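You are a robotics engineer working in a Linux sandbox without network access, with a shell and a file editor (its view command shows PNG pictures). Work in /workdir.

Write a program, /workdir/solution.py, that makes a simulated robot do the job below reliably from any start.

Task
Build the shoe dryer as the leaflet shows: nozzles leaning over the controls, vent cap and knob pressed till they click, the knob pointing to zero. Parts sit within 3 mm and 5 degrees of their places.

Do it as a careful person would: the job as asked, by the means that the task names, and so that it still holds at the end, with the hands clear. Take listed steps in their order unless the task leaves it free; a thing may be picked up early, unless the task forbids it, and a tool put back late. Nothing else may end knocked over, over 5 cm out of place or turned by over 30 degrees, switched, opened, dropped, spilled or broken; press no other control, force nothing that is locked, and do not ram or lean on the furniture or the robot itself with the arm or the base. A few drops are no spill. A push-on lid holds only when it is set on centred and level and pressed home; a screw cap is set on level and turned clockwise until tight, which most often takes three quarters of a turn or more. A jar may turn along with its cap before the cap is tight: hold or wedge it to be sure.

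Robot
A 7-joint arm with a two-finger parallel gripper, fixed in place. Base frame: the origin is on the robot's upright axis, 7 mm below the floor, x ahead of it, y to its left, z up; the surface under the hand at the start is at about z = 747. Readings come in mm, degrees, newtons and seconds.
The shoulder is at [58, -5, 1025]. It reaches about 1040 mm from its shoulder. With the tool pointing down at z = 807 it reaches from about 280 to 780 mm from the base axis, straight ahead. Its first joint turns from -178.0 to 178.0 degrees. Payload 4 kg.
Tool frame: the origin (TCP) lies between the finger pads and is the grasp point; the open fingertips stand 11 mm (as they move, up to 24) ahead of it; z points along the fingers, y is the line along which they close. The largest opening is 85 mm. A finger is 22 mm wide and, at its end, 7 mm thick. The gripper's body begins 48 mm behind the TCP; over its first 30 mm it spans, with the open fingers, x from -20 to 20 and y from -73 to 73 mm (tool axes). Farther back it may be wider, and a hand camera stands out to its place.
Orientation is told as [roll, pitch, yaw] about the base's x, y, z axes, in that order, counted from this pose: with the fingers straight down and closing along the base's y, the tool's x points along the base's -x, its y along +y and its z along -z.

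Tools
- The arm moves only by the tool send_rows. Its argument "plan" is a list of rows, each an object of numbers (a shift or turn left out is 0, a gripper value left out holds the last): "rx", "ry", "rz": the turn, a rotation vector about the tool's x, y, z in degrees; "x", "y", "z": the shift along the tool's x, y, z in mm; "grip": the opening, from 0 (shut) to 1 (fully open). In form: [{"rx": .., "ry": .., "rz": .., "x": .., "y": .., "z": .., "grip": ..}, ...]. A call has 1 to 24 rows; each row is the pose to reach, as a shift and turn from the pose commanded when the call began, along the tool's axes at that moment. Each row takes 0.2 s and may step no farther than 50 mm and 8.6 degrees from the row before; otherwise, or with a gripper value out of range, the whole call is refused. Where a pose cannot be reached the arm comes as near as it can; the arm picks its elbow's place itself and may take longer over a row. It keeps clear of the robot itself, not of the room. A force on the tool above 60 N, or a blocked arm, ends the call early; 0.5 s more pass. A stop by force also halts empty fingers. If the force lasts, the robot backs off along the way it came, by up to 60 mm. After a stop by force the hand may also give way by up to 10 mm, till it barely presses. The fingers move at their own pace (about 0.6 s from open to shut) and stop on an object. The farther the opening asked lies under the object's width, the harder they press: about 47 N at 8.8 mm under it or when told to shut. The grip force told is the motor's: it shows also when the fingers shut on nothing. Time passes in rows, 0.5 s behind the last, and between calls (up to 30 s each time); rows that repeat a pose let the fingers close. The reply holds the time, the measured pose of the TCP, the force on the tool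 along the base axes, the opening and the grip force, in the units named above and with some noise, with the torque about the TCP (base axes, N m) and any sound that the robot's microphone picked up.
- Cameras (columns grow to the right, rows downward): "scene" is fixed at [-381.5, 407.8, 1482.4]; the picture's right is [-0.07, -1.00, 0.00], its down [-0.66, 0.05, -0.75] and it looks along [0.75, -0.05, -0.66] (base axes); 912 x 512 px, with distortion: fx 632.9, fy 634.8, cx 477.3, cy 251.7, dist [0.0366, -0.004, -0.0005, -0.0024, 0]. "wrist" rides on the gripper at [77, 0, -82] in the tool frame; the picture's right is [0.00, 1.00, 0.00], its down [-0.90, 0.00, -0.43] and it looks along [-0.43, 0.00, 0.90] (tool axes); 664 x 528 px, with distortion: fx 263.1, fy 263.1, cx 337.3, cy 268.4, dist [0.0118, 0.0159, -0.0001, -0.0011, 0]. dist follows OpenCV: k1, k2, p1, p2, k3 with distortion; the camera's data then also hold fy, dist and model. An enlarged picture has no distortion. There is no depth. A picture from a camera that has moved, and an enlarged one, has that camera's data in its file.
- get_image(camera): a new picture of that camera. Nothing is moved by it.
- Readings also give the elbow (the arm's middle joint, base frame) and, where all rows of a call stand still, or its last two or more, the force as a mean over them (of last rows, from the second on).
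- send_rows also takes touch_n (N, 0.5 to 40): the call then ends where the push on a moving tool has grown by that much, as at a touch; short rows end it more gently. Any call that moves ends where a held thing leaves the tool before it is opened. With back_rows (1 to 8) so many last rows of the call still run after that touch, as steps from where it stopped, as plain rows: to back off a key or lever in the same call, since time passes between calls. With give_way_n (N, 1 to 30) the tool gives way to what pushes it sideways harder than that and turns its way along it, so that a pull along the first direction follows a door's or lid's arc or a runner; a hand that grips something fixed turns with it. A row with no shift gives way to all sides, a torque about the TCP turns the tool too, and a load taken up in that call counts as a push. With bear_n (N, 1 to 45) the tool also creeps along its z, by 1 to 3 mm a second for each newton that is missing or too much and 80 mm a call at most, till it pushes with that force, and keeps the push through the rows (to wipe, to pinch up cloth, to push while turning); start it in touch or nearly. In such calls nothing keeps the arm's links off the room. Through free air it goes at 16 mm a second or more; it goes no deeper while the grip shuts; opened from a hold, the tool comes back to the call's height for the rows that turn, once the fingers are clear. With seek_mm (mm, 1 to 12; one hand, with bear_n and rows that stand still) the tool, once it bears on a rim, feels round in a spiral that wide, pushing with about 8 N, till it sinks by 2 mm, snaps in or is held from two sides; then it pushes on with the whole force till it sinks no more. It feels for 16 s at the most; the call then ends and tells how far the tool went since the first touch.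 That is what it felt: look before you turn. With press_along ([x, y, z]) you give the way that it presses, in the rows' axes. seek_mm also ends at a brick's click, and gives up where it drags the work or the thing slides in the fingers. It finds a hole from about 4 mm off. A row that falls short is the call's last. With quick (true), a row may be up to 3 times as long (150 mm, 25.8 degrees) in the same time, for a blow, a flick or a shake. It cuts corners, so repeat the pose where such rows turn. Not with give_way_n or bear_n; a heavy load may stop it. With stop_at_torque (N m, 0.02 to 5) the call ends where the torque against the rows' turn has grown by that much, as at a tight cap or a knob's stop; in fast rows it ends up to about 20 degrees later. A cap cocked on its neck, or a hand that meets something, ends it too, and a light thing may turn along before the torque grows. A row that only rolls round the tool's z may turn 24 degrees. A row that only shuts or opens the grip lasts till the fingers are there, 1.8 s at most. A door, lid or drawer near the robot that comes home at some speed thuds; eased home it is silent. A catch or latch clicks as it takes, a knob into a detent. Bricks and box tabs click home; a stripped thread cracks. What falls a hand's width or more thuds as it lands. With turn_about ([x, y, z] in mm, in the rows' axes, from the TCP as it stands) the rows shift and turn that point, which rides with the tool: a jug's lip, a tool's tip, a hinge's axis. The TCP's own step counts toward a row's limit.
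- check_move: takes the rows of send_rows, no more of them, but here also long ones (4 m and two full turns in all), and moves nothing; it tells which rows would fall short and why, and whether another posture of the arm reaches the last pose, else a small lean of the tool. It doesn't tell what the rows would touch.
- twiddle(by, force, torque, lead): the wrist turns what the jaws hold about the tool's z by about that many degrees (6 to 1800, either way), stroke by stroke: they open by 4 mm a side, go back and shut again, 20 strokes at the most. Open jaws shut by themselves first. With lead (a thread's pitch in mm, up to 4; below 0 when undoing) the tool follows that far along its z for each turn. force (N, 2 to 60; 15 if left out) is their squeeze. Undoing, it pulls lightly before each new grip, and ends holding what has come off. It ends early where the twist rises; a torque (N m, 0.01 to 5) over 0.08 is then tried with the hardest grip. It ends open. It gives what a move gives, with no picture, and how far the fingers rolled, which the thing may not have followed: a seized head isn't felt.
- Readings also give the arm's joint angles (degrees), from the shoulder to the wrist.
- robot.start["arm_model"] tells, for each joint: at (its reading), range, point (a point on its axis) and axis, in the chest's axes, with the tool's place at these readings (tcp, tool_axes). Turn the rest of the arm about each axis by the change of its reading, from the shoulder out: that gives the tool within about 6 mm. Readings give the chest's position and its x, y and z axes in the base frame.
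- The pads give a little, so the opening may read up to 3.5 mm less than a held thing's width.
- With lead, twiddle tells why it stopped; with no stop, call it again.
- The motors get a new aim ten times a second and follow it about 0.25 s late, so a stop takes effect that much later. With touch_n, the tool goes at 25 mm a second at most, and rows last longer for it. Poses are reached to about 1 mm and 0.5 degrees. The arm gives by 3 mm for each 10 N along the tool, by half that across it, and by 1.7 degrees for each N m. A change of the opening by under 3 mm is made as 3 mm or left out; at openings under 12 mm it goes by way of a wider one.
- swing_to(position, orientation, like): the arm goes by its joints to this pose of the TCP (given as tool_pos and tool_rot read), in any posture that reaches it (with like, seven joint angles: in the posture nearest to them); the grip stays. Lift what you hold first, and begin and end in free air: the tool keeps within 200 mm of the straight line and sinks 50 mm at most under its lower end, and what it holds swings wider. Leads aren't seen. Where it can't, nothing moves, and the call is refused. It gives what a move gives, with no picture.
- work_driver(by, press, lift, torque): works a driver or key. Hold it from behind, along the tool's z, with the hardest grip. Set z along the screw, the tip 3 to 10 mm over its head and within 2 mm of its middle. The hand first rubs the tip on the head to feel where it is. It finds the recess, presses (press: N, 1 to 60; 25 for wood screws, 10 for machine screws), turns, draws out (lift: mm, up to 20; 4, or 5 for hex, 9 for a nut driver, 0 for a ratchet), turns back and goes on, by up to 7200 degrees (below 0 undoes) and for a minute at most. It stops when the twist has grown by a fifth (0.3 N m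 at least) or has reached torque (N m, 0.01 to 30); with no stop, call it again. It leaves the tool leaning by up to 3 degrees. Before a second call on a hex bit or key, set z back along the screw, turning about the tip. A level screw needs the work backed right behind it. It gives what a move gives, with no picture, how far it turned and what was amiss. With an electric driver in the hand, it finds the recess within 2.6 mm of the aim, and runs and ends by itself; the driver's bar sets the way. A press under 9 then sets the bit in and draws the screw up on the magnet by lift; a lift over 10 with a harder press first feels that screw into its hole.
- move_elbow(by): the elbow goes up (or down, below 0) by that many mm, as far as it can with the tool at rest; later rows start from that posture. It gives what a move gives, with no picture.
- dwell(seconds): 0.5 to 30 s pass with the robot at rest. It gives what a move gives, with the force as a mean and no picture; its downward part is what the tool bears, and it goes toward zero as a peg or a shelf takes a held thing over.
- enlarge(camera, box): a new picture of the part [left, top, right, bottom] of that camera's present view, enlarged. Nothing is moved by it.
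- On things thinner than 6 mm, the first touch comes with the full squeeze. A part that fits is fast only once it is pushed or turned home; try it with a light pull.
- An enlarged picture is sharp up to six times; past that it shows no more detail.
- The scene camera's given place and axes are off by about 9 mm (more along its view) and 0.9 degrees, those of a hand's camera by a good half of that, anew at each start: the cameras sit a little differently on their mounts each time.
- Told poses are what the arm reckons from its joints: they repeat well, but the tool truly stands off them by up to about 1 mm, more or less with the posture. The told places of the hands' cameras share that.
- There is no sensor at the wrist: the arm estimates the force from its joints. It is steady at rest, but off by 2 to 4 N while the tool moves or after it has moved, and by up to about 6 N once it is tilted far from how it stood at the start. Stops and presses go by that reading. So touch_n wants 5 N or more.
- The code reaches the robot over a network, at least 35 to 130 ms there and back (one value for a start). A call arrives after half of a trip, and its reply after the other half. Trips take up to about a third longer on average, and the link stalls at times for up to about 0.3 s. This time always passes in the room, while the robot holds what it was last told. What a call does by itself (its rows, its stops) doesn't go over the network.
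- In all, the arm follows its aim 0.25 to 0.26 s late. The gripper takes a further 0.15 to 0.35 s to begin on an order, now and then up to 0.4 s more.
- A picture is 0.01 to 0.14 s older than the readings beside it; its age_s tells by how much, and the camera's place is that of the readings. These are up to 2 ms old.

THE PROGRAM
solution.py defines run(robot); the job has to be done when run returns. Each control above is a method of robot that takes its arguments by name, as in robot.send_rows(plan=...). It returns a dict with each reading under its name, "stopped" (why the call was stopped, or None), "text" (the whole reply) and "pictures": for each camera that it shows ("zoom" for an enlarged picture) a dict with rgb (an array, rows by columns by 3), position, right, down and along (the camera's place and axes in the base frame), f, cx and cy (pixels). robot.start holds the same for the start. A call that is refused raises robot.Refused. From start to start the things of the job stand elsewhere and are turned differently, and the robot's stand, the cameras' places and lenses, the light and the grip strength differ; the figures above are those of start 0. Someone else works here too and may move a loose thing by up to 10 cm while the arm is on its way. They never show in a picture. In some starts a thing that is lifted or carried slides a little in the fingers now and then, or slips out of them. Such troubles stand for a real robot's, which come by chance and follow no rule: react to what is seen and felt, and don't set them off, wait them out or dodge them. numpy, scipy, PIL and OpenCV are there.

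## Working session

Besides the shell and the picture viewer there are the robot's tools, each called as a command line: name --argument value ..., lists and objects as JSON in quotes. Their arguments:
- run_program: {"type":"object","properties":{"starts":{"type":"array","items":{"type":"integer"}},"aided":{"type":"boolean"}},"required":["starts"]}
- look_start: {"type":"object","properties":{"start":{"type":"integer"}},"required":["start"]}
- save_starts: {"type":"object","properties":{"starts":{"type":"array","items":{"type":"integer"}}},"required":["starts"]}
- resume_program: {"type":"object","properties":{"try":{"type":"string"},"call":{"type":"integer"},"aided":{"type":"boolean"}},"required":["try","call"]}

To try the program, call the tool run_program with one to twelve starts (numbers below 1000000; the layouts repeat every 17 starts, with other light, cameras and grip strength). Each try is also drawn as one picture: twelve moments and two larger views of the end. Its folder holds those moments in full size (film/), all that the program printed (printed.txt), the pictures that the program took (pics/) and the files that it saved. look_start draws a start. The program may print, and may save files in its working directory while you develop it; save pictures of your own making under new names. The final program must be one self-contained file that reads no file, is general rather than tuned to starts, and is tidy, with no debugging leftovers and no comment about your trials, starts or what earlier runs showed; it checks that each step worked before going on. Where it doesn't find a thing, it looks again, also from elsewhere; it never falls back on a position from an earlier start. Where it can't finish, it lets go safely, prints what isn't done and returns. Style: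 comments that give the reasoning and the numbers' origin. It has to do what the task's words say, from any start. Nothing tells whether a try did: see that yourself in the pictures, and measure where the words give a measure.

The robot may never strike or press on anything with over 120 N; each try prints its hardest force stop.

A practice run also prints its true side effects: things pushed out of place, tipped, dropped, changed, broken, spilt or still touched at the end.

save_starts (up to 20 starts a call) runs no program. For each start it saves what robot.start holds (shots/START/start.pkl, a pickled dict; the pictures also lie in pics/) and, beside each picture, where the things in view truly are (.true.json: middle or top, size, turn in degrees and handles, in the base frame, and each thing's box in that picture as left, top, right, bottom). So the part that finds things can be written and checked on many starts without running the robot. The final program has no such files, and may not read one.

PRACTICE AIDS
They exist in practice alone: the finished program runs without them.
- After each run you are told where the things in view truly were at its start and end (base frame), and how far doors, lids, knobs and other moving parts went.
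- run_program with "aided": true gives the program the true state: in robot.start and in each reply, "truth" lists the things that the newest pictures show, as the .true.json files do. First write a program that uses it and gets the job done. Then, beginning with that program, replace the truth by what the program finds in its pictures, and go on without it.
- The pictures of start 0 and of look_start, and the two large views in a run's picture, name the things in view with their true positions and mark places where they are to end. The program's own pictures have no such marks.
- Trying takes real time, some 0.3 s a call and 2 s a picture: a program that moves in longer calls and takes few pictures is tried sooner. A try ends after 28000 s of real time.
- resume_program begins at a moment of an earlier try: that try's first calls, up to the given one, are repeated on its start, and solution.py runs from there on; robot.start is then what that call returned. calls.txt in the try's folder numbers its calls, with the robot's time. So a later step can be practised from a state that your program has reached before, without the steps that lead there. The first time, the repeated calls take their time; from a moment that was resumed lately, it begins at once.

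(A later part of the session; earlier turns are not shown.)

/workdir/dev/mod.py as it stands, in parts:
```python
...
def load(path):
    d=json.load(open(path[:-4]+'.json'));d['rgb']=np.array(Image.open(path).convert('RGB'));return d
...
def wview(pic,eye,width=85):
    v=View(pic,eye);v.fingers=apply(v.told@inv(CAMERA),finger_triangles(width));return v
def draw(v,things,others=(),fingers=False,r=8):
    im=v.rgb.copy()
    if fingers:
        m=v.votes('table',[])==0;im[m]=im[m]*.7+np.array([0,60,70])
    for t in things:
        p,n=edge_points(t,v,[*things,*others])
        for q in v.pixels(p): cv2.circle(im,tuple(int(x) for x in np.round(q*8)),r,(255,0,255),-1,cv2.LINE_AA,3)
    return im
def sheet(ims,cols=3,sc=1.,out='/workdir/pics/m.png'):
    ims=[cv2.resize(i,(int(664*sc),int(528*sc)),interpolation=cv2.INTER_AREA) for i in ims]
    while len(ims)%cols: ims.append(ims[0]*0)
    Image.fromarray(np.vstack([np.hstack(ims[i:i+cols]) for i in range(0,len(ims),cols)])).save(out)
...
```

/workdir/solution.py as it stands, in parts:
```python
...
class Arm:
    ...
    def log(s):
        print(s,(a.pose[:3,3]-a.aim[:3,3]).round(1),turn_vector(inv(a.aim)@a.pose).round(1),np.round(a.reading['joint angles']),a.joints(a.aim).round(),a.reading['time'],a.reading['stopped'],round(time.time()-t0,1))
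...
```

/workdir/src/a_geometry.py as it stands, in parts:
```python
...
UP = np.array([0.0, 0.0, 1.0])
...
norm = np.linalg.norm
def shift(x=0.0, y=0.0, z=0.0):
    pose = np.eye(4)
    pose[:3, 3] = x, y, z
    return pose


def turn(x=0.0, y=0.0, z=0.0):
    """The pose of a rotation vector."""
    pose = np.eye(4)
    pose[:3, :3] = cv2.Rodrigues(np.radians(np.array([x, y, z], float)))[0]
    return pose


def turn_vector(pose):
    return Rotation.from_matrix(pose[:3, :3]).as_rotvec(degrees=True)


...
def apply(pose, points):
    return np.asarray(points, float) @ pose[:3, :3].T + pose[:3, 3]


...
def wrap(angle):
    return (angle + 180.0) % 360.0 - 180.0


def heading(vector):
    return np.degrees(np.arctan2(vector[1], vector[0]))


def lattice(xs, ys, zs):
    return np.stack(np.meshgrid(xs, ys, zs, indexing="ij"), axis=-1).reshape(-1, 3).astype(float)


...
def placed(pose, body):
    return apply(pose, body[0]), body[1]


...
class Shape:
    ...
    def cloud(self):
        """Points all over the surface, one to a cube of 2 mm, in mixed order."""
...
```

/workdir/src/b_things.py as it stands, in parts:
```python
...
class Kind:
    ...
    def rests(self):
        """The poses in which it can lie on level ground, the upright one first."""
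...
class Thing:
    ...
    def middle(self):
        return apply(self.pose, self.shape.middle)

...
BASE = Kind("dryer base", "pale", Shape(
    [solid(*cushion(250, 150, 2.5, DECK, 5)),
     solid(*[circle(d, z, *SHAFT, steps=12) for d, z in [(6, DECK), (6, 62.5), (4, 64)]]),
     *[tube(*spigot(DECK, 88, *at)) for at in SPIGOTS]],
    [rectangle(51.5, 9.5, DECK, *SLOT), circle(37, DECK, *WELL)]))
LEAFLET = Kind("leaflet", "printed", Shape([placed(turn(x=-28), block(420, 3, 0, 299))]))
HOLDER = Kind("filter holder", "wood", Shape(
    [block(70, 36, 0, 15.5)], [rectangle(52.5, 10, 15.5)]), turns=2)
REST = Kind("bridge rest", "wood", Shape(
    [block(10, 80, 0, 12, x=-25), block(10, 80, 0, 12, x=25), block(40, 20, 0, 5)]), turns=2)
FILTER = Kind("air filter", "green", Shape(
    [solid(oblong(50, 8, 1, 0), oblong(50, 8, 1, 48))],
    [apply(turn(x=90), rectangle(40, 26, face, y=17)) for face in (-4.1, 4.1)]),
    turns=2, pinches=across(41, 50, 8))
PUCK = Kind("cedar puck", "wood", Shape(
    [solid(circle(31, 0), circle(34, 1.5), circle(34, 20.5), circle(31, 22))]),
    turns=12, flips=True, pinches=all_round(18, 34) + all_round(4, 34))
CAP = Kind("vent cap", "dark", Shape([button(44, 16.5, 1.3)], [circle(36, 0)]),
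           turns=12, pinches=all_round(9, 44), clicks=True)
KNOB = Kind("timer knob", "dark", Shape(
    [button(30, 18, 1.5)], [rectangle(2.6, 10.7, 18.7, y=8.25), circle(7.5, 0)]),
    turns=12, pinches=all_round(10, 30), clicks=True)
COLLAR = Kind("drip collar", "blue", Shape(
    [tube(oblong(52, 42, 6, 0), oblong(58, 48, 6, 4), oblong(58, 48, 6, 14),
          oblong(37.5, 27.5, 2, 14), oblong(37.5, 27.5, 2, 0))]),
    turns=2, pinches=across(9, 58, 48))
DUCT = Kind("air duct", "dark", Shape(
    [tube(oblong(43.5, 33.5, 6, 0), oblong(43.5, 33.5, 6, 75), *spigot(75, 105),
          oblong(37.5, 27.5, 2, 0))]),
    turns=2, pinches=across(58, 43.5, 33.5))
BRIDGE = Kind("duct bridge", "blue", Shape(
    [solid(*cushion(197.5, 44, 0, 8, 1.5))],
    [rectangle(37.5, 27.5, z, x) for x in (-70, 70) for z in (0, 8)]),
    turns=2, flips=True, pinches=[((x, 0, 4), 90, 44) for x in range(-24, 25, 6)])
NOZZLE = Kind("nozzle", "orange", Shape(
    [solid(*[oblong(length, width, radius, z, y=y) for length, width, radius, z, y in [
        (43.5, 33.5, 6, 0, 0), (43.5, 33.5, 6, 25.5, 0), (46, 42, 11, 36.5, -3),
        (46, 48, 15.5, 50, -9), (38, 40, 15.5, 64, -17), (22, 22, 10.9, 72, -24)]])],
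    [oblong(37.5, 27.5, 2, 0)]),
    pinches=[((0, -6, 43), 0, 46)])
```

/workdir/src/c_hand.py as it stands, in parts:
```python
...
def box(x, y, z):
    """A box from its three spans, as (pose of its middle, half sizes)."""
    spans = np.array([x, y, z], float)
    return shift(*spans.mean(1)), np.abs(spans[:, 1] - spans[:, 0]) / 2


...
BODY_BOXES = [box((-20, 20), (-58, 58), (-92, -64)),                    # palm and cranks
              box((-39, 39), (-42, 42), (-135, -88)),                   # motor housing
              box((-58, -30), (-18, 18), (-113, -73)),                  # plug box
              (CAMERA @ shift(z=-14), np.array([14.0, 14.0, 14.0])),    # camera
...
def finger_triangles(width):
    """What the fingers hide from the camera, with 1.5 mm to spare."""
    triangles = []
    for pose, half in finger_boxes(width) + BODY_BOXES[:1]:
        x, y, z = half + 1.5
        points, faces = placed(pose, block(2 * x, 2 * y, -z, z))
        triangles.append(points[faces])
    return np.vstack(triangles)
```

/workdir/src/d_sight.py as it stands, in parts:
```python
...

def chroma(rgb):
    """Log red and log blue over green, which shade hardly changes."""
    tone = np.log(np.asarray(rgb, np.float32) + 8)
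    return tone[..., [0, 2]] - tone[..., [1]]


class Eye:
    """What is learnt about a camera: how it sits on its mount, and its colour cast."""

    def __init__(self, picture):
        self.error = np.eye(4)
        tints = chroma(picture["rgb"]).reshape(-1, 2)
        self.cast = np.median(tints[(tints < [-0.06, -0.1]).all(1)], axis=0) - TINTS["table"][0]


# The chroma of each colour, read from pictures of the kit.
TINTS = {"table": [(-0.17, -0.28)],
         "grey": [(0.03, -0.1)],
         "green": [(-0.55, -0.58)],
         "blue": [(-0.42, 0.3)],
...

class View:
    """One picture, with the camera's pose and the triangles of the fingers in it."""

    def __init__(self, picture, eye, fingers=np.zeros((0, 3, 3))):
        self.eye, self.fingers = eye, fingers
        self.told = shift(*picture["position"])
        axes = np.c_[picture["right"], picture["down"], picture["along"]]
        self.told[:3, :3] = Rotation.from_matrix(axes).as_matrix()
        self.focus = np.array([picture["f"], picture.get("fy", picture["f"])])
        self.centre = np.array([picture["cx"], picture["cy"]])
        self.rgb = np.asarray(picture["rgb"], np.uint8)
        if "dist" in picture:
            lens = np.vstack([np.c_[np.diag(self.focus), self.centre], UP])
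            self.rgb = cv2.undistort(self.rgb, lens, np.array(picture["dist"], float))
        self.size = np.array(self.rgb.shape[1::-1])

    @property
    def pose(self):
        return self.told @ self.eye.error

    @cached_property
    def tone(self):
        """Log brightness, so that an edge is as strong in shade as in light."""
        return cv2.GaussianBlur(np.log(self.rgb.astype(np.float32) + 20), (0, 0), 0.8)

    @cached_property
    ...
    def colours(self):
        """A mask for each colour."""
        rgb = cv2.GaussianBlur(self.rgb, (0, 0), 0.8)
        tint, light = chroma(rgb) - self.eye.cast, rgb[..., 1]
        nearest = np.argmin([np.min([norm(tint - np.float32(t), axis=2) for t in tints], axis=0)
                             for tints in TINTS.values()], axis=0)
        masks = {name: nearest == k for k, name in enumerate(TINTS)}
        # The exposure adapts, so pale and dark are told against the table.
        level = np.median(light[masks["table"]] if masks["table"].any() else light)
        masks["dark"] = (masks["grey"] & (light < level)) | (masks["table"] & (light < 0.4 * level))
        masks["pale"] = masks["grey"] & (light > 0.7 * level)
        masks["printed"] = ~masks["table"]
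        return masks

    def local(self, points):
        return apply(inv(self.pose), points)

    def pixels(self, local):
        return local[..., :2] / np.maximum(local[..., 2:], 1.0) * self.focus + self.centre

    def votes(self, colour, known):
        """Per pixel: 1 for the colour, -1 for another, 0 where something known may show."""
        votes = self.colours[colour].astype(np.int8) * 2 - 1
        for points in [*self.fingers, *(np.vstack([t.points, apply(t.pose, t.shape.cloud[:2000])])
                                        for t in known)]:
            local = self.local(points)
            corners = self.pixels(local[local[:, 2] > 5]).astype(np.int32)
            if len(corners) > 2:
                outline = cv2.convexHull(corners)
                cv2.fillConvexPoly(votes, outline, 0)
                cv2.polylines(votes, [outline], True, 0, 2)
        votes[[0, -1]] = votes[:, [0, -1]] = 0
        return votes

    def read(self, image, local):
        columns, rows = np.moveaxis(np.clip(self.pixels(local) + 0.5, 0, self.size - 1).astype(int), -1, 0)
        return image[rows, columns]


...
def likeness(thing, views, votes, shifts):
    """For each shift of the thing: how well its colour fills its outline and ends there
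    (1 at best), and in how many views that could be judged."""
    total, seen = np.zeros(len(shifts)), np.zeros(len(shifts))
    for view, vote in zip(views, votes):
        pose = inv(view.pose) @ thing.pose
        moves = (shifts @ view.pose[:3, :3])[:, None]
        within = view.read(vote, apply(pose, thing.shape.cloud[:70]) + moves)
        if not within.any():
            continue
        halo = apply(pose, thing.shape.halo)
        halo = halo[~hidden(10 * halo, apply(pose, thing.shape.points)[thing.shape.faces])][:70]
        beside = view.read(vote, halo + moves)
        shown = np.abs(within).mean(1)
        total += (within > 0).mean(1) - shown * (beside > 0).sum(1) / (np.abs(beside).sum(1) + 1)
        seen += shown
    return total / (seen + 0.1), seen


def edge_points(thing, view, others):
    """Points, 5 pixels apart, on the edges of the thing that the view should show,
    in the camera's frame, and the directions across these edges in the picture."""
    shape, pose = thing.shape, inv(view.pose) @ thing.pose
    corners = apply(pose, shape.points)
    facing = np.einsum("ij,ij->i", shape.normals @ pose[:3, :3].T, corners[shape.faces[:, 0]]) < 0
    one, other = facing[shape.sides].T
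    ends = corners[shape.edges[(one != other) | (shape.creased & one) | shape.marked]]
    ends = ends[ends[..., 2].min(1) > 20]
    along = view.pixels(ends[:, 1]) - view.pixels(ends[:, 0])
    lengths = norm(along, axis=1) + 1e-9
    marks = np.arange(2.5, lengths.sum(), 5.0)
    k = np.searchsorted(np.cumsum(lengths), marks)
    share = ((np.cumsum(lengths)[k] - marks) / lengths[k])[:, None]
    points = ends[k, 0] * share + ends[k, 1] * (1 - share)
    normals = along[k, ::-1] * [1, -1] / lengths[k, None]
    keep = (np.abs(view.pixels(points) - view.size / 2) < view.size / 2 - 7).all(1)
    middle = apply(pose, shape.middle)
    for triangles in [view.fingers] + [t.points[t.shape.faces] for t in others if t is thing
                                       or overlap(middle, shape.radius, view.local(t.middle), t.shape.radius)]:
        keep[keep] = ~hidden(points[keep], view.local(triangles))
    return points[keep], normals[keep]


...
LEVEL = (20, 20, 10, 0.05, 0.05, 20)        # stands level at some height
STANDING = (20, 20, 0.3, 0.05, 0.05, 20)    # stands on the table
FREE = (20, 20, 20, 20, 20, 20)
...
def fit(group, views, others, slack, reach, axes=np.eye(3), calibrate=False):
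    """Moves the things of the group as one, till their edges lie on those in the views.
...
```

View /workdir/pics/m.png

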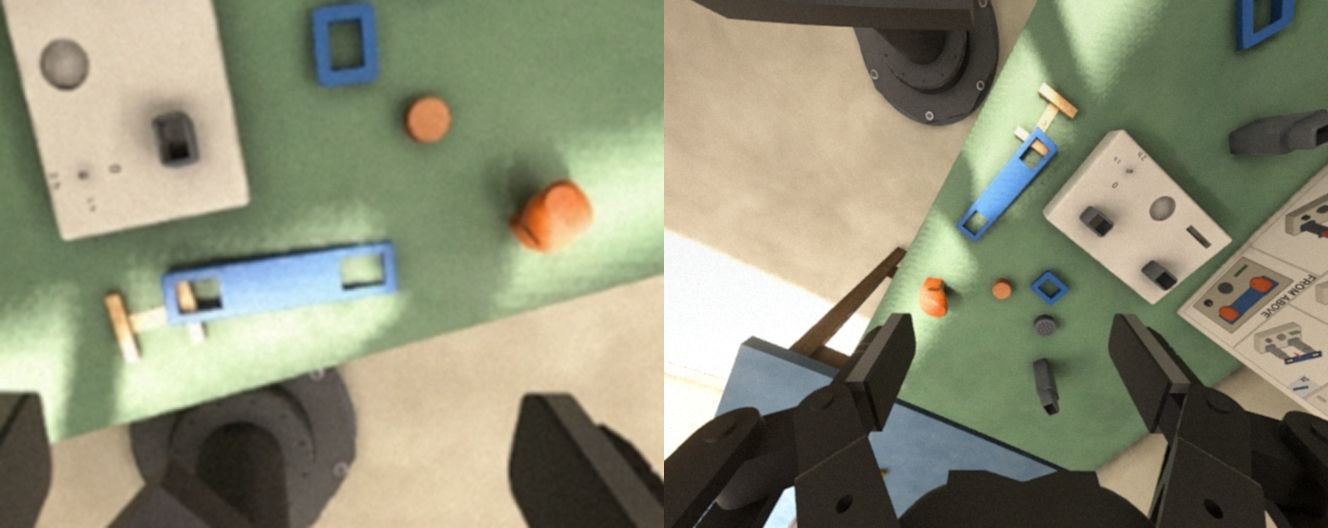

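```bash
cd /workdir && python - <<'E'
import re
s=open('src/d_sight.py').read()
a=s.index('def chroma');b=s.index('class View')
s=s[:a]+'''def chroma(rgb):
    """Log red and log blue over green. With the camera's soft highlights stretched
    again, these are much the same in shade and in sunlight."""
    rgb = np.asarray(rgb, np.float32)
    tone = np.log(rgb + 8) - 0.2 * np.log(1 - (rgb / 262) ** 3)
    return tone[..., [0, 2]] - tone[..., [1]]


class Eye:
    """What is learnt about a camera: how it sits on its mount, and how it shows grey."""

    def __init__(self, picture):
        self.error = np.eye(4)
        tints = chroma(picture["rgb"]).reshape(-1, 2)
        # The green table fills much of the first picture; its chroma lies 0.2 under grey's.
        self.grey = np.median(tints[(tints < [-0.06, -0.1]).all(1)], axis=0) + 0.2


'''+s[b:]
a=s.index('        if "dist" in picture');b=s.index('    @property\n    def pose')
s=s[:a]+'''        self.size = np.array(self.rgb.shape[1::-1])
        self.frame = np.pad(np.ones(self.size[::-1] - 12, np.uint8), 6)
        if "dist" in picture:
            lens = np.vstack([np.c_[np.diag(self.focus), self.centre], UP])
            self.rgb, self.frame = (cv2.undistort(image, lens, np.array(picture["dist"], float))
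                                    for image in (self.rgb, self.frame))

'''+s[b:]
a=s.index('        rgb = cv2.GaussianBlur(self.rgb, (0, 0), 0.8)');b=s.index('    def local')
s=s[:a]+'''        rgb = cv2.GaussianBlur(self.rgb, (0, 0), 0.8)
        red, blue = np.moveaxis(chroma(rgb) - self.eye.grey, -1, 0)
        hue, strength, light = heading([red, blue]) % 360, np.hypot(red, blue), rgb[..., 1]
        masks = {name: (hue > hues[0]) & (hue < hues[1]) & (strength > least) & (strength < most)
                 for name, (hues, least, most) in COLOURS.items()}
        grey = ~np.any(list(masks.values()), axis=0)
        # The exposure adapts, so pale and dark are told against the table. Dark walls mirror its green.
        level = np.median(light[masks["table"]] if masks["table"].any() else light)
        masks["dark"] = (grey & (light < 1.15 * level)) | (masks["table"] & (light < 0.4 * level))
        masks["pale"] = grey & (light > 0.7 * level)
        masks["printed"] = ~masks["table"]
        return masks

'''+s[b:]
s=s.replace('''def chroma(rgb):''','''# Hues and least and most strength of each colour, as read from pictures of the kit.
COLOURS = {"table": ((180, 268), 0.13, 0.5), "green": ((180, 268), 0.47, 9), "blue": ((90, 175), 0.25, 9),
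           "wood": ((272, 350), 0.22, 0.85), "orange": ((272, 355), 0.55, 9)}


def chroma(rgb):''')
a=s.index('    def votes');b=s.index('    def read')
s=s[:a]+'''    def votes(self, colour, bodies=()):
        """Per pixel: 1 for the colour, -1 for another, 0 where a finger or one of the bodies shows."""
        votes = (self.colours[colour].astype(np.int8) * 2 - 1) * self.frame.astype(np.int8)
        for points in [*self.fingers, *bodies]:
            local = self.local(points)
            corners = self.pixels(local[local[..., 2] > 5]).astype(np.int32)
            if len(corners) > 2:
                outline = cv2.convexHull(corners)
                cv2.fillConvexPoly(votes, outline, 0)
                cv2.polylines(votes, [outline], True, 0, 2)
        return votes

'''+s[b:]
s=s.replace('fingers=np.zeros((0, 3, 3))','fingers=np.zeros((0, 12, 3, 3))').replace('[view.fingers] +','[view.fingers.reshape(-1, 3, 3)] +')
s+='''

def guesses(kind, views, votes, feet, rests):
    """Likely poses with the foot at one of the feet, as (likeness, pose), the best first."""
    # Steps of yaw that move the thing's rim by about 8 mm, but no finer than 6 degrees.
    yaws = np.linspace(0, 360, 12 * int(np.clip(kind.shape.radius / 15, 2, 5)), endpoint=False)
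    centre, tried, found = feet.mean(0), [], []
    for rest, yaw in itertools.product(rests, yaws):
        pose = turn(z=yaw) @ rest
        alike = np.reshape(tried, (-1, 9)) @ pose[:3, :3].ravel() > 1 + 2 * np.cos(np.radians(3))
        if not alike.any():
            tried += [(pose @ same)[:3, :3] for same in kind.symmetries]
            scores = likeness(Thing(kind, shift(*centre) @ pose), views, votes, feet - centre)[0]
            found.append((scores.max(), shift(*feet[scores > scores.max() - 0.02].mean(0)) @ pose))
    return sorted(found, key=lambda guess: -guess[0])


def best_fit(kind, poses, views, others, slack, reach):
    """Fits each pose; returns the thing whose edges are borne out best, and their share."""
    things = [Thing(kind, pose) for pose in poses]
    met, sought = np.transpose([fit([thing], views, others, slack, reach) for thing in things])
    best = np.argmax(met - 1.5 * (sought - met))
    return things[best], met[best] / sought[best]
'''
s=s.replace('''            found.append((scores.max(), shift(*feet[scores > scores.max() - 0.02].mean(0)) @ pose))
''','''            found.append((scores.max(), shift(*feet[scores.argmax()]) @ pose))
''')
open('src/d_sight.py','w').write(s)
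s=open('src/c_hand.py').read()
s=s.replace('BODY_BOXES[:1]','BODY_BOXES[:2]').replace('return np.vstack(triangles)','return np.array(triangles)')
s=s.replace('''              box((-39, 39), (-42, 42), (-135, -88)),                   # motor housing
''','''              box((-36, 36), (-22, 22), (-92, -66)),                    # the palm's round middle
              box((-39, 39), (-42, 42), (-135, -88)),                   # motor housing
''')
open('src/c_hand.py','w').write(s)
E
cat > src/e_scene.py <<'E'


# ---------------------------------------------------------------------------
# The table and what is known to be on it
# ---------------------------------------------------------------------------

class Scene:
    def __init__(self):
        self.height = 740.0     # the table's top, to 15 mm, until the base has been measured
        self.sides = None       # the lines of the table's edges
        self.things = []
        self.base = None

    def find_table(self, views):
        """Outlines the table; returns points all over it."""
        span = np.arange(-1400, 1400, 20)
        cells = lattice(span, span, [self.height])
        green = np.any([view.read(view.votes("table"), view.local(cells)) > 0 for view in views], axis=0)
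        green = cv2.morphologyEx(green.reshape(len(span), -1).astype(np.uint8), cv2.MORPH_OPEN, np.ones((3, 3)))
        self.sides = ConvexHull(cells[green.ravel() > 0, :2]).equations
        return cells[self.inset(cells) > 0]

    def inset(self, points):
        """How far inside the table's edges the points lie."""
        return -(points[..., :2] @ self.sides[:, :2].T + self.sides[:, 2]).max(-1)

    def others(self, *things):
        return [thing for thing in self.things if thing not in things]

    def bodies(self, *but):
        return [apply(thing.pose, np.vstack([thing.shape.points, thing.shape.cloud[:1000]]))
                for thing in self.others(*but)]

    def search(self, kind, views, rests):
        """Likely poses of one more thing of the kind, anywhere on the table, the best first."""
        votes = [view.votes(kind.colour, self.bodies()) for view in views]
        step = max(4, kind.shape.radius / 12)
        span = np.arange(-1100, 1100, step)
        feet = lattice(span, span, [self.height])
        on_table = self.inset(feet) > -20
        middles = feet[on_table] + kind.shape.middle[2] * UP
        shown = np.array([view.read(vote, view.local(middles)) for view, vote in zip(views, votes)])
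        share = np.zeros(len(feet), np.float32)
        share[on_table] = (shown > 0).sum(0) / np.maximum((shown != 0).sum(0), 1)
        size = int((kind.shape.high - kind.shape.low)[:2].min() / step) | 1
        count, patches = cv2.connectedComponents(
            (cv2.blur(share.reshape(len(span), -1), (size, size)) > 0.3).astype(np.uint8))
        found = [guess for patch in range(1, count)
                 for guess in guesses(kind, views, votes, feet[patches.ravel() == patch], rests)]
        return sorted(found, key=lambda guess: -guess[0])
E
cat > dev/t3.py <<'E'
from mod import *
ims=[]
for s in map(int,sys.argv[1:]):
    d=pickle.load(open(f'/workdir/runs/006_start{s}/views.pkl','rb'));P=d['start']['pictures']
    eye=Eye(P['wrist']);V=[wview(P['wrist'],eye)]+[wview(v['pic'],eye) for v in d['views']]
    T={}
    for t in d['start']['truth']+[t for v in d['views'] for t in v['truth']]: T[(t['name'],*t['centre'])]=t
    sc=Scene();c=sc.find_table([View(P['scene'],Eye(P['scene'])),V[0]]);r=norm(c[:,:2],axis=1);a=heading(c[(r<750)].T);print('==',s,np.percentile(a,[0,3,97,100]).round())
    sc.find_table([View(P['scene'],Eye(P['scene']))]+V)
    for k in (BASE,LEAFLET,NOZZLE,NOZZLE,BRIDGE,COLLAR,COLLAR,FILTER,HOLDER,PUCK,REST,DUCT,DUCT,CAP,KNOB):
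        t0=time.time();g=sc.search(k,V,k.rests[:1]);t1=time.time()
        if not g: print(k.name,'none');continue
        th,sup=best_fit(k,[p for _,p in g[:6 if k is BASE else 2]],V,sc.things,LEVEL if k in(BASE,FILTER) else FREE if k is BRIDGE else STANDING,20 if k in(BASE,LEAFLET) else 8)
        if k is BASE:
            m=fit([th],V,[],LEVEL,10,calibrate=True);sc.height=th.pose[2,3];print(' cal',round(m[0]/m[1],2),eye.error[:3,3].round(1),turn_vector(eye.error).round(2))
        sc.things.append(th)
        nxt=[x for x,p in g if norm(p[:3,3]-g[0][1][:3,3])>2*k.shape.radius]
        tt=[t for t in T.values() if t['name']==k.name];e=''
        if tt:
            t=min(tt,key=lambda t:norm(t['centre']-th.middle));e=(th.middle-t['centre']).round(),round(wrap((heading(th.pose[:,0])-t['yaw'])*k.turns)/k.turns)
        print(f' {k.name:14s} {g[0][0]:.2f} next {nxt[0] if nxt else 0:.2f} sup {sup:.2f}',*e,f't {t1-t0:.1f} {time.time()-t1:.1f}')
    ims+=[draw(V[2],sc.things,fingers=True,r=5)]
sheet(ims,3,.98)
E
cd dev && python t3.py 1 11 6
```

```text
== 1 [-20. -13.  73.  78.]
 cal 0.83 [-4.6 -1.1 -0.7] [0.16 0.18 0.52]
 dryer base     0.80 next 0.54 sup 0.51 [ 1. -0.  1.] 0 t 2.7 0.7
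 leaflet        0.76 next 0.44 sup 0.72 t 1.6 0.2
 nozzle         0.82 next 0.78 sup 0.88 [ 1.  0. -0.] 3 t 0.9 0.1
 nozzle         0.78 next 0.00 sup 0.82 [ 1.  0. -0.] 0 t 0.4 0.1
 duct bridge    0.62 next 0.42 sup 0.98 [-0. -0.  1.] 0 t 0.6 0.1
 drip collar    0.78 next 0.76 sup 0.97 [ 1.  0. -0.] 0 t 0.5 0.1
 drip collar    0.76 next 0.62 sup 0.86 [ 1.  0. -0.] 0 t 0.3 0.1
 air filter     0.62 next 0.00 sup 0.67 [ 1.  1. -2.] 0 t 0.2 0.1
 filter holder  0.70 next 0.48 sup 0.82 t 0.4 0.1
 cedar puck     0.75 next 0.43 sup 0.88 [ 1. -0. -0.] -11 t 0.2 0.1
 bridge rest    0.49 next 0.00 sup 0.54 t 0.2 0.1
 air duct       0.86 next 0.82 sup 0.55 [1. 1. 0.] 0 t 1.7 0.1
 air duct       0.82 next 0.53 sup 0.65 [2. 0. 0.] 2 t 1.5 0.1
 vent cap       0.79 next 0.41 sup 0.79 [ 1. -1.  0.] 0 t 0.3 0.1
 timer knob     0.65 next 0.41 sup 0.84 [1. 1. 0.] 15 t 0.3 0.1
== 11 [  5.   9. 104. 110.]
 cal 0.26 [-1.2  0.3 -0.2] [ 0.01  0.24 -0.08]
 dryer base     0.70 next 0.65 sup 0.25 [-90. 408. -12.] 28 t 3.6 0.6
 leaflet        0.55 next 0.49 sup 0.13 t 2.2 0.1
 nozzle         0.67 next 0.48 sup 0.37 [  6.   0. -13.] -2 t 0.8 0.1
 nozzle         0.48 next 0.18 sup 0.41 [  8.   2. -13.] -8 t 0.4 0.1
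 duct bridge    0.46 next 0.23 sup 0.44 [ 33. -27. -23.] -1 t 0.6 0.1
 drip collar    0.37 next 0.27 sup 0.38 [  2.   3. -13.] 83 t 0.4 0.1
 drip collar    0.27 next 0.27 sup 0.41 [  0.  -1. -13.] -5 t 0.3 0.1
 air filter     0.32 next 0.00 sup 0.45 [ -7.   8. -20.] 14 t 0.1 0.1
 filter holder  0.55 next 0.37 sup 0.47 t 0.3 0.1
 cedar puck     0.35 next 0.31 sup 0.37 [  8.   7. -13.] 5 t 0.1 0.1
bridge rest none
 air duct       0.69 next 0.68 sup 0.36 [ -0.  -3. -14.] 11 t 2.8 0.1
 air duct       0.68 next 0.64 sup 0.34 [ 10.  -3. -14.] 77 t 2.5 0.1
 vent cap       0.54 next 0.47 sup 0.40 [260.  41. -14.] 6 t 0.5 0.1
 timer knob     0.48 next 0.48 sup 0.40 [662.  79. -13.] 6 t 0.5 0.1
== 6 [-35. -28.  68.  74.]
 cal 0.9 [ 2.4 -0.2  1.6] [ 0.13 -0.15  0.36]
 dryer base     0.66 next 0.53 sup 0.70 [  1.   1. -10.] 0 t 3.7 0.7
 leaflet        0.79 next 0.50 sup 0.91 [-21.  -7. -12.] 0 t 2.1 0.2
 nozzle         0.86 next 0.76 sup 0.78 [ -0.   2. -12.] 1 t 0.9 0.1
 nozzle         0.76 next 0.00 sup 0.86 [  1.   1. -12.] 1 t 0.5 0.1
 duct bridge    0.65 next 0.49 sup 0.86 [ -0.   1. -12.] 0 t 0.6 0.1
 drip collar    0.77 next 0.76 sup 0.96 [  1.   2. -12.] 0 t 0.5 0.1
 drip collar    0.76 next 0.31 sup 0.92 [  1.   1. -12.] 0 t 0.3 0.1
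 air filter     0.70 next 0.00 sup 0.83 [ 0. -0. -8.] 0 t 0.1 0.1
 filter holder  0.82 next 0.61 sup 0.77 t 0.4 0.1
 cedar puck     0.73 next 0.46 sup 0.84 [  1.   1. -12.] 14 t 0.1 0.1
 bridge rest    0.54 next 0.00 sup 0.56 t 0.2 0.1
 air duct       0.82 next 0.77 sup 0.69 [  1.   1. -12.] 0 t 2.1 0.1
 air duct       0.77 next 0.66 sup 0.68 [  1.   1. -12.] 0 t 1.9 0.1
 vent cap       0.82 next 0.49 sup 0.77 [ -0.   1. -12.] -5 t 0.4 0.1
 timer knob     0.74 next 0.73 sup 0.86 [  1.   2. -11.] -8 t 0.3 0.1
```

View /workdir/pics/m.png

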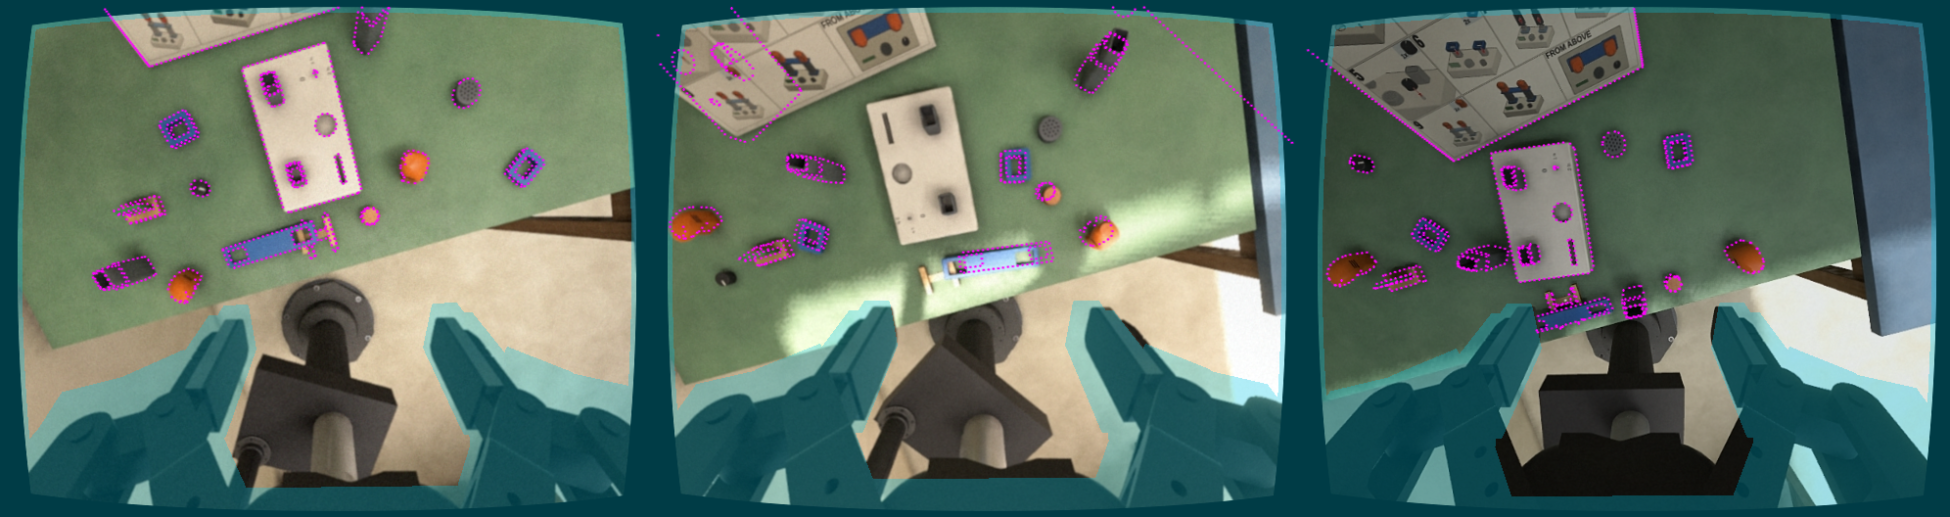

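```bash
cd /workdir && python - <<'E'
s=open('src/d_sight.py').read()
s=s.replace("keep = (np.abs(view.pixels(points) - view.size / 2) < view.size / 2 - 7).all(1)","keep = view.read(view.frame, points) > 0")
s=s.replace("""        total += (within > 0).mean(1) - shown * (beside > 0).sum(1) / (np.abs(beside).sum(1) + 1)
""","""        total += (within > 0).mean(1) - shown * ((beside > 0) + 0.3 * (beside == 0)).mean(1)
""").replace("(seen + 0.1)","(seen + 0.3)")
open('src/d_sight.py','w').write(s)
s=open('src/e_scene.py').read()
s=s.replace("feet[patches.ravel() == patch], rests)]","feet[patches.ravel() == patch], rests)[:4]]")
open('src/e_scene.py','w').write(s)
s=open('dev/t3.py').read()
s=s.replace("(BASE,LEAFLET,NOZ","(LEAFLET,BASE,NOZ").replace("[p for _,p in g[:6 if k is BASE else 2]]","[p for x,p in g[:8] if x>g[0][0]-.15]").replace("k in(BASE,FILTER)","k in(BASE,FILTER,LEAFLET)")
s=s.replace("m=fit([th],V,[],LEVEL,10,calibrate=True);","fit([th],V,[],LEVEL,10,calibrate=True);z=[t for t in T.values() if t['name']==k.name][0]['foot_top_z'][0];dz=z-th.pose[2,3];th.pose[2,3]=z;sc.things[0].pose[2,3]+=dz;eye.error=eye.error@shift(*V[1].told[2,:3]*dz);m=fit([th],V,[],(9,9,.01,.05,.05,9),10,calibrate=True);")
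s=s.replace("print(f' {k.name:14s} {g[0][0]:.2f} next {nxt[0] if nxt else 0:.2f} sup {sup:.2f}',*e,f't {t1-t0:.1f} {time.time()-t1:.1f}')","print(f'{k.name.split()[-1]} {g[0][0]:.2f}/{nxt[0] if nxt else 0:.2f} s{sup:.2f}',*(e if e and k is not LEAFLET and (norm(e[0])>3 or k.turns<3 and abs(e[1])>5) else ''),end='| ')").replace("sheet(ims,3,.98)","sheet([i[:330] for i in ims],3,.98)").replace("print('==',","print('\\n==',")
open('dev/t3.py','w').write(s)
s=open('dev/mod.py').read()
s=s.replace("cv2.resize(i,(int(664*sc),int(528*sc)),","cv2.resize(i,None,fx=sc,fy=sc,")
open('dev/mod.py','w').write(s)
E
cd dev && python t3.py 1 4 5 6 11 13 19 24 26
```

```text
== 1 [-20. -13.  73.  78.]
leaflet 0.46/0.00 s0.48|  cal 0.84 [-4.8 -0.9 -0.8] [0.18 0.2  0.53]
base 0.76/0.11 s0.52| nozzle 0.77/0.73 s0.90| nozzle 0.73/0.00 s0.80| bridge 0.59/0.25 s0.98| collar 0.75/0.72 s0.97| collar 0.72/0.43 s0.91| filter 0.60/0.00 s0.67| holder 0.62/0.41 s0.81| puck 0.72/0.40 s0.88| rest 0.36/0.00 s0.54| duct 0.82/0.73 s0.72| duct 0.82/0.37 s0.57| cap 0.72/0.40 s0.85| knob 0.63/0.35 s0.84| 
== 4 [-52. -44.  60.  68.]
leaflet 0.56/0.52 s0.69|  cal 0.53 [ 4.8  3.2 -3.1] [ 0.29  0.22 -0.61]
base 0.68/0.51 s0.36 [ 1. -0.  1.] 180| nozzle 0.78/0.76 s0.95| nozzle 0.78/0.00 s0.82| bridge 0.57/0.52 s0.66 [ 3.  1. -1.] 4| collar 0.79/0.79 s0.96| collar 0.79/0.42 s0.90| filter 0.63/0.00 s0.80| holder 0.67/0.43 s0.87| puck 0.72/0.34 s0.90| rest 0.38/0.00 s0.55| duct 0.80/0.78 s0.67| duct 0.78/0.45 s0.67| cap 0.73/0.43 s0.86| knob 0.60/0.40 s0.82| 
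== 5 [-27. -19.  76.  81.]
leaflet 0.43/0.00 s0.25|  cal 0.87 [-0.5  7.2 -2.6] [0.33 0.01 0.19]
base 0.76/0.41 s0.73| nozzle 0.74/0.73 s0.91| nozzle 0.73/0.22 s0.91| bridge 0.61/0.48 s0.74 [ 1.  3. -4.] 3| collar 0.78/0.70 s0.94| collar 0.78/0.36 s0.94| filter 0.63/0.00 s0.75| holder 0.70/0.51 s0.86| puck 0.74/0.48 s0.89| rest 0.41/0.14 s0.52| duct 0.78/0.76 s0.62| duct 0.78/0.39 s0.61| cap 0.69/0.34 s0.84| knob 0.59/0.38 s0.88| 
== 6 [-35. -28.  68.  74.]
leaflet 0.56/0.00 s0.60|  cal 0.9 [ 2.2  4.1 -8.6] [ 0.26 -0.16  0.33]
base 0.69/0.40 s0.70| nozzle 0.82/0.70 s0.81| nozzle 0.70/0.00 s0.92| bridge 0.59/0.38 s0.76 [ -4.   1. -10.] -2| collar 0.72/0.70 s0.94| collar 0.72/0.27 s0.91| filter 0.66/0.00 s0.82 [-1. -1.  3.] 0| holder 0.69/0.52 s0.79| puck 0.69/0.42 s0.83| rest 0.45/0.00 s0.50| duct 0.74/0.66 s0.67| duct 0.66/0.43 s0.68| cap 0.75/0.39 s0.75| knob 0.69/0.37 s0.83| 
== 11 [  5.   9. 104. 110.]
leaflet 0.47/0.00 s0.24|  cal 0.5 [-2.6  5.3  3.2] [ 0.6  -0.52 -0.01]
base 0.67/0.50 s0.36 [ 0. -2.  1.] -180| nozzle 0.77/0.58 s0.68| nozzle 0.58/0.16 s0.79| bridge 0.57/0.53 s0.70| collar 0.76/0.68 s0.91| collar 0.68/0.38 s0.85| filter 0.63/0.00 s0.75| holder 0.71/0.42 s0.87| puck 0.77/0.40 s0.89| bridge rest none
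duct 0.79/0.77 s0.64| duct 0.77/0.41 s0.62| cap 0.68/0.49 s0.76| knob 0.64/0.45 s0.84| 
== 13 [-24. -19.  70.  76.]
leaflet 0.57/0.50 s0.64|  cal 0.78 [-1.2  4.   1.1] [ 0.18 -0.15 -0.42]
base 0.55/0.42 s0.62| nozzle 0.78/0.74 s0.94| nozzle 0.74/0.22 s0.81| bridge 0.68/0.36 s0.53| collar 0.70/0.68 s0.94| collar 0.68/0.23 s0.91| filter 0.52/0.00 s0.76| holder 0.55/0.50 s0.78| puck 0.77/0.43 s0.88| rest 0.46/0.00 s0.45| duct 0.81/0.70 s0.66| duct 0.81/0.49 s0.57| cap 0.79/0.43 s0.81| knob 0.70/0.49 s0.86 [3. 1. 0.] 0| 
== 19 [  2.   7.  94. 100.]
leaflet 0.48/0.00 s0.87|  cal 0.5 [-1.6  2.5 10.4] [-0.45  0.07  0.13]
base 0.72/0.34 s0.33 [1. 0. 1.] 180| nozzle 0.79/0.76 s0.96| nozzle 0.76/0.00 s0.92| bridge 0.57/0.38 s0.95| collar 0.75/0.60 s0.98| collar 0.60/0.42 s0.83| filter 0.60/0.00 s0.78| holder 0.65/0.46 s0.89| puck 0.76/0.38 s0.92| rest 0.26/0.00 s0.39| duct 0.77/0.76 s0.65| duct 0.76/0.39 s0.62| cap 0.74/0.48 s0.76| knob 0.65/0.45 s0.92| 
== 24 [ -6.   2. 104. 113.]
leaflet 0.54/0.44 s0.21|  cal 0.87 [-0.1 -0.5  1.4] [ 0.36 -0.67  0.14]
base 0.53/0.37 s0.44| nozzle 0.77/0.74 s0.86| nozzle 0.77/0.24 s0.87| bridge 0.58/0.41 s0.95| collar 0.75/0.72 s0.95| collar 0.75/0.33 s0.93| filter 0.65/0.00 s0.71| holder 0.70/0.45 s0.92| puck 0.69/0.37 s0.93| rest 0.41/0.21 s0.35| duct 0.78/0.77 s0.69| duct 0.77/0.44 s0.60| cap 0.78/0.42 s0.85| knob 0.62/0.43 s0.77| 
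== 26 [ -3.   3. 101. 109.]
leaflet 0.47/0.00 s0.60|  cal 0.06 [ -0.3   1.7 -11.6] [ 0.03 -0.03  0.04]
base 0.42/0.29 s0.03 [-684.  206.    1.] 140| nozzle 0.62/0.39 s0.47 [4. 6. 0.] 2| nozzle 0.39/0.24 s0.45| bridge 0.39/0.21 s0.46 [ 4. -7. -2.] 0| collar 0.43/0.42 s0.49 [2. 3. 0.] 0| collar 0.43/0.00 s0.47 [ 1. -4.  0.] 3| filter 0.35/0.00 s0.60 [-2.  2. -6.] 1| holder 0.41/0.38 s0.47| puck 0.38/0.23 s0.42 [ 4. -3.  0.] 12| rest 0.28/0.21 s0.07| duct 0.67/0.60 s0.37| duct 0.60/0.49 s0.38 [-1. -4.  1.] 12| cap 0.50/0.47 s0.67 [-36. 142.   0.] 2| knob 0.57/0.48 s0.59 [ 4. -3.  0.] 11| 
```

View /workdir/pics/m.png

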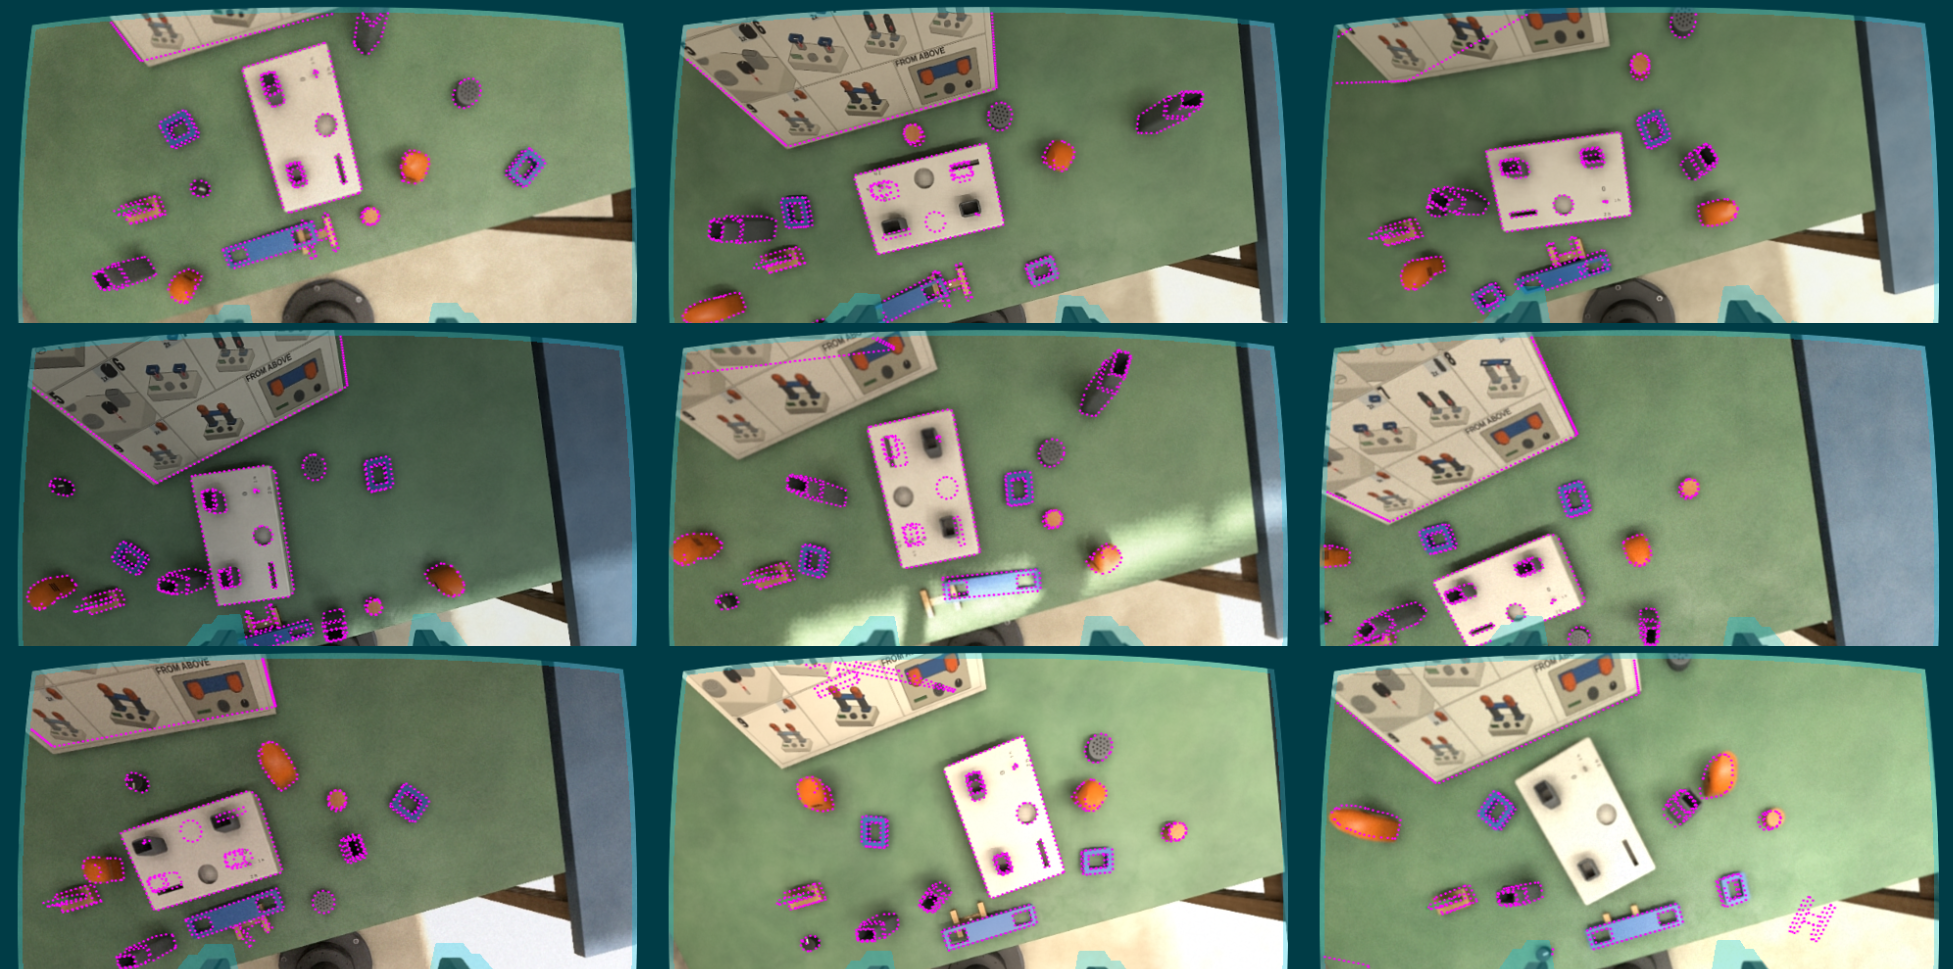

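```bash
cd /workdir && python - <<'E'
s=open('src/d_sight.py').read()
a=s.index('    def votes');b=s.index('    def read')
s=s[:a]+'''    def cover(self, bodies):
        """The pixels within the convex outlines of the bodies, each given by its points."""
        mask = np.zeros_like(self.frame)
        for points in bodies:
            local = self.local(points)
            corners = self.pixels(local[local[..., 2] > 5]).astype(np.int32)
            if len(corners) > 2:
                cv2.fillConvexPoly(mask, cv2.convexHull(corners), 1)
        return cv2.dilate(mask, np.ones((3, 3))) > 0

    def votes(self, colour, bodies=()):
        """Per pixel: 1 for the colour, -1 for another, 0 where a finger or one of the bodies shows."""
        return np.where(self.colours[colour], 1, -1) * self.frame * ~self.cover([*self.fingers, *bodies])

'''+s[b:]
s=s.replace("np.argmax(met - 1.5 * (sought - met))","np.argmax(met * (met / sought) ** 2)")
open('src/d_sight.py','w').write(s)
s=open('src/e_scene.py').read()
s=s.replace('''        self.sides = None       # the lines of the table's edges
''','''        self.sides = None       # the lines of the table's edges
        self.table = None       # points all over it
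''').replace('''        """Outlines the table; returns points all over it."""
''','').replace("        return cells[self.inset(cells) > 0]","        self.table = cells[self.inset(cells) > -1]")
s=s.replace('''    def search(''','''    def votes(self, views, colour, *sought):
        """The views' votes, with none for known things, or for the colour beyond the table."""
        bodies = self.bodies(*sought)
        return [np.minimum(view.votes(colour, bodies), view.cover([self.table])) for view in views]

    def search(''').replace("votes = [view.votes(kind.colour, self.bodies()) for view in views]","votes = self.votes(views, kind.colour)")
s=s.replace("        on_table = self.inset(feet) > -20\n","        breadth = (kind.shape.high - kind.shape.low)[:2].min()\n        on_table = self.inset(feet) > breadth / 2 - 40\n").replace("int((kind.shape.high - kind.shape.low)[:2].min() / step)","int(breadth / step)")
open('src/e_scene.py','w').write(s)
s=open('src/b_things.py').read()
s=s.replace("placed(turn(x=-28)","placed(shift(y=-70) @ turn(x=-28)")
open('src/b_things.py','w').write(s)
s=open('dev/t3.py').read()
s=s.replace("g=sc.search(k,V,k.rests[:1])","g=sc.search(k,V+[View(P['scene'],Eye(P['scene']))]*(k is LEAFLET),k.rests[:1])").replace("[p for x,p in g[:8] if x>g[0][0]-.15]","[p@turn(z=a) for x,p in g[:8] if x>g[0][0]-.15 for a in ((0,180) if k is BASE else (0,))]").replace("20 if k in(BASE,LEAFLET)","30 if k in(BASE,LEAFLET)")
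s=s.replace("(LEAFLET,BASE,NOZZLE,NOZZLE,BRIDGE,COLLAR,COLLAR,FILTER,HOLDER,PUCK,REST,DUCT,DUCT,CAP,KNOB)","(LEAFLET,BASE)")
open('dev/t3.py','w').write(s)
E
cd dev && python t3.py 1 4 5 6 11 13 19 24 26
```

```text
Traceback (most recent call last):
  File "/workdir/dev/t3.py", line 8, in <module>
    sc=Scene();c=sc.find_table([View(P['scene'],Eye(P['scene'])),V[0]]);r=norm(c[:,:2],axis=1);a=heading(c[(r<750)].T);print('\n==',s,np.percentile(a,[0,3,97,100]).round())
                                                                               ~^^^^^^
TypeError: 'NoneType' object is not subscriptable
```

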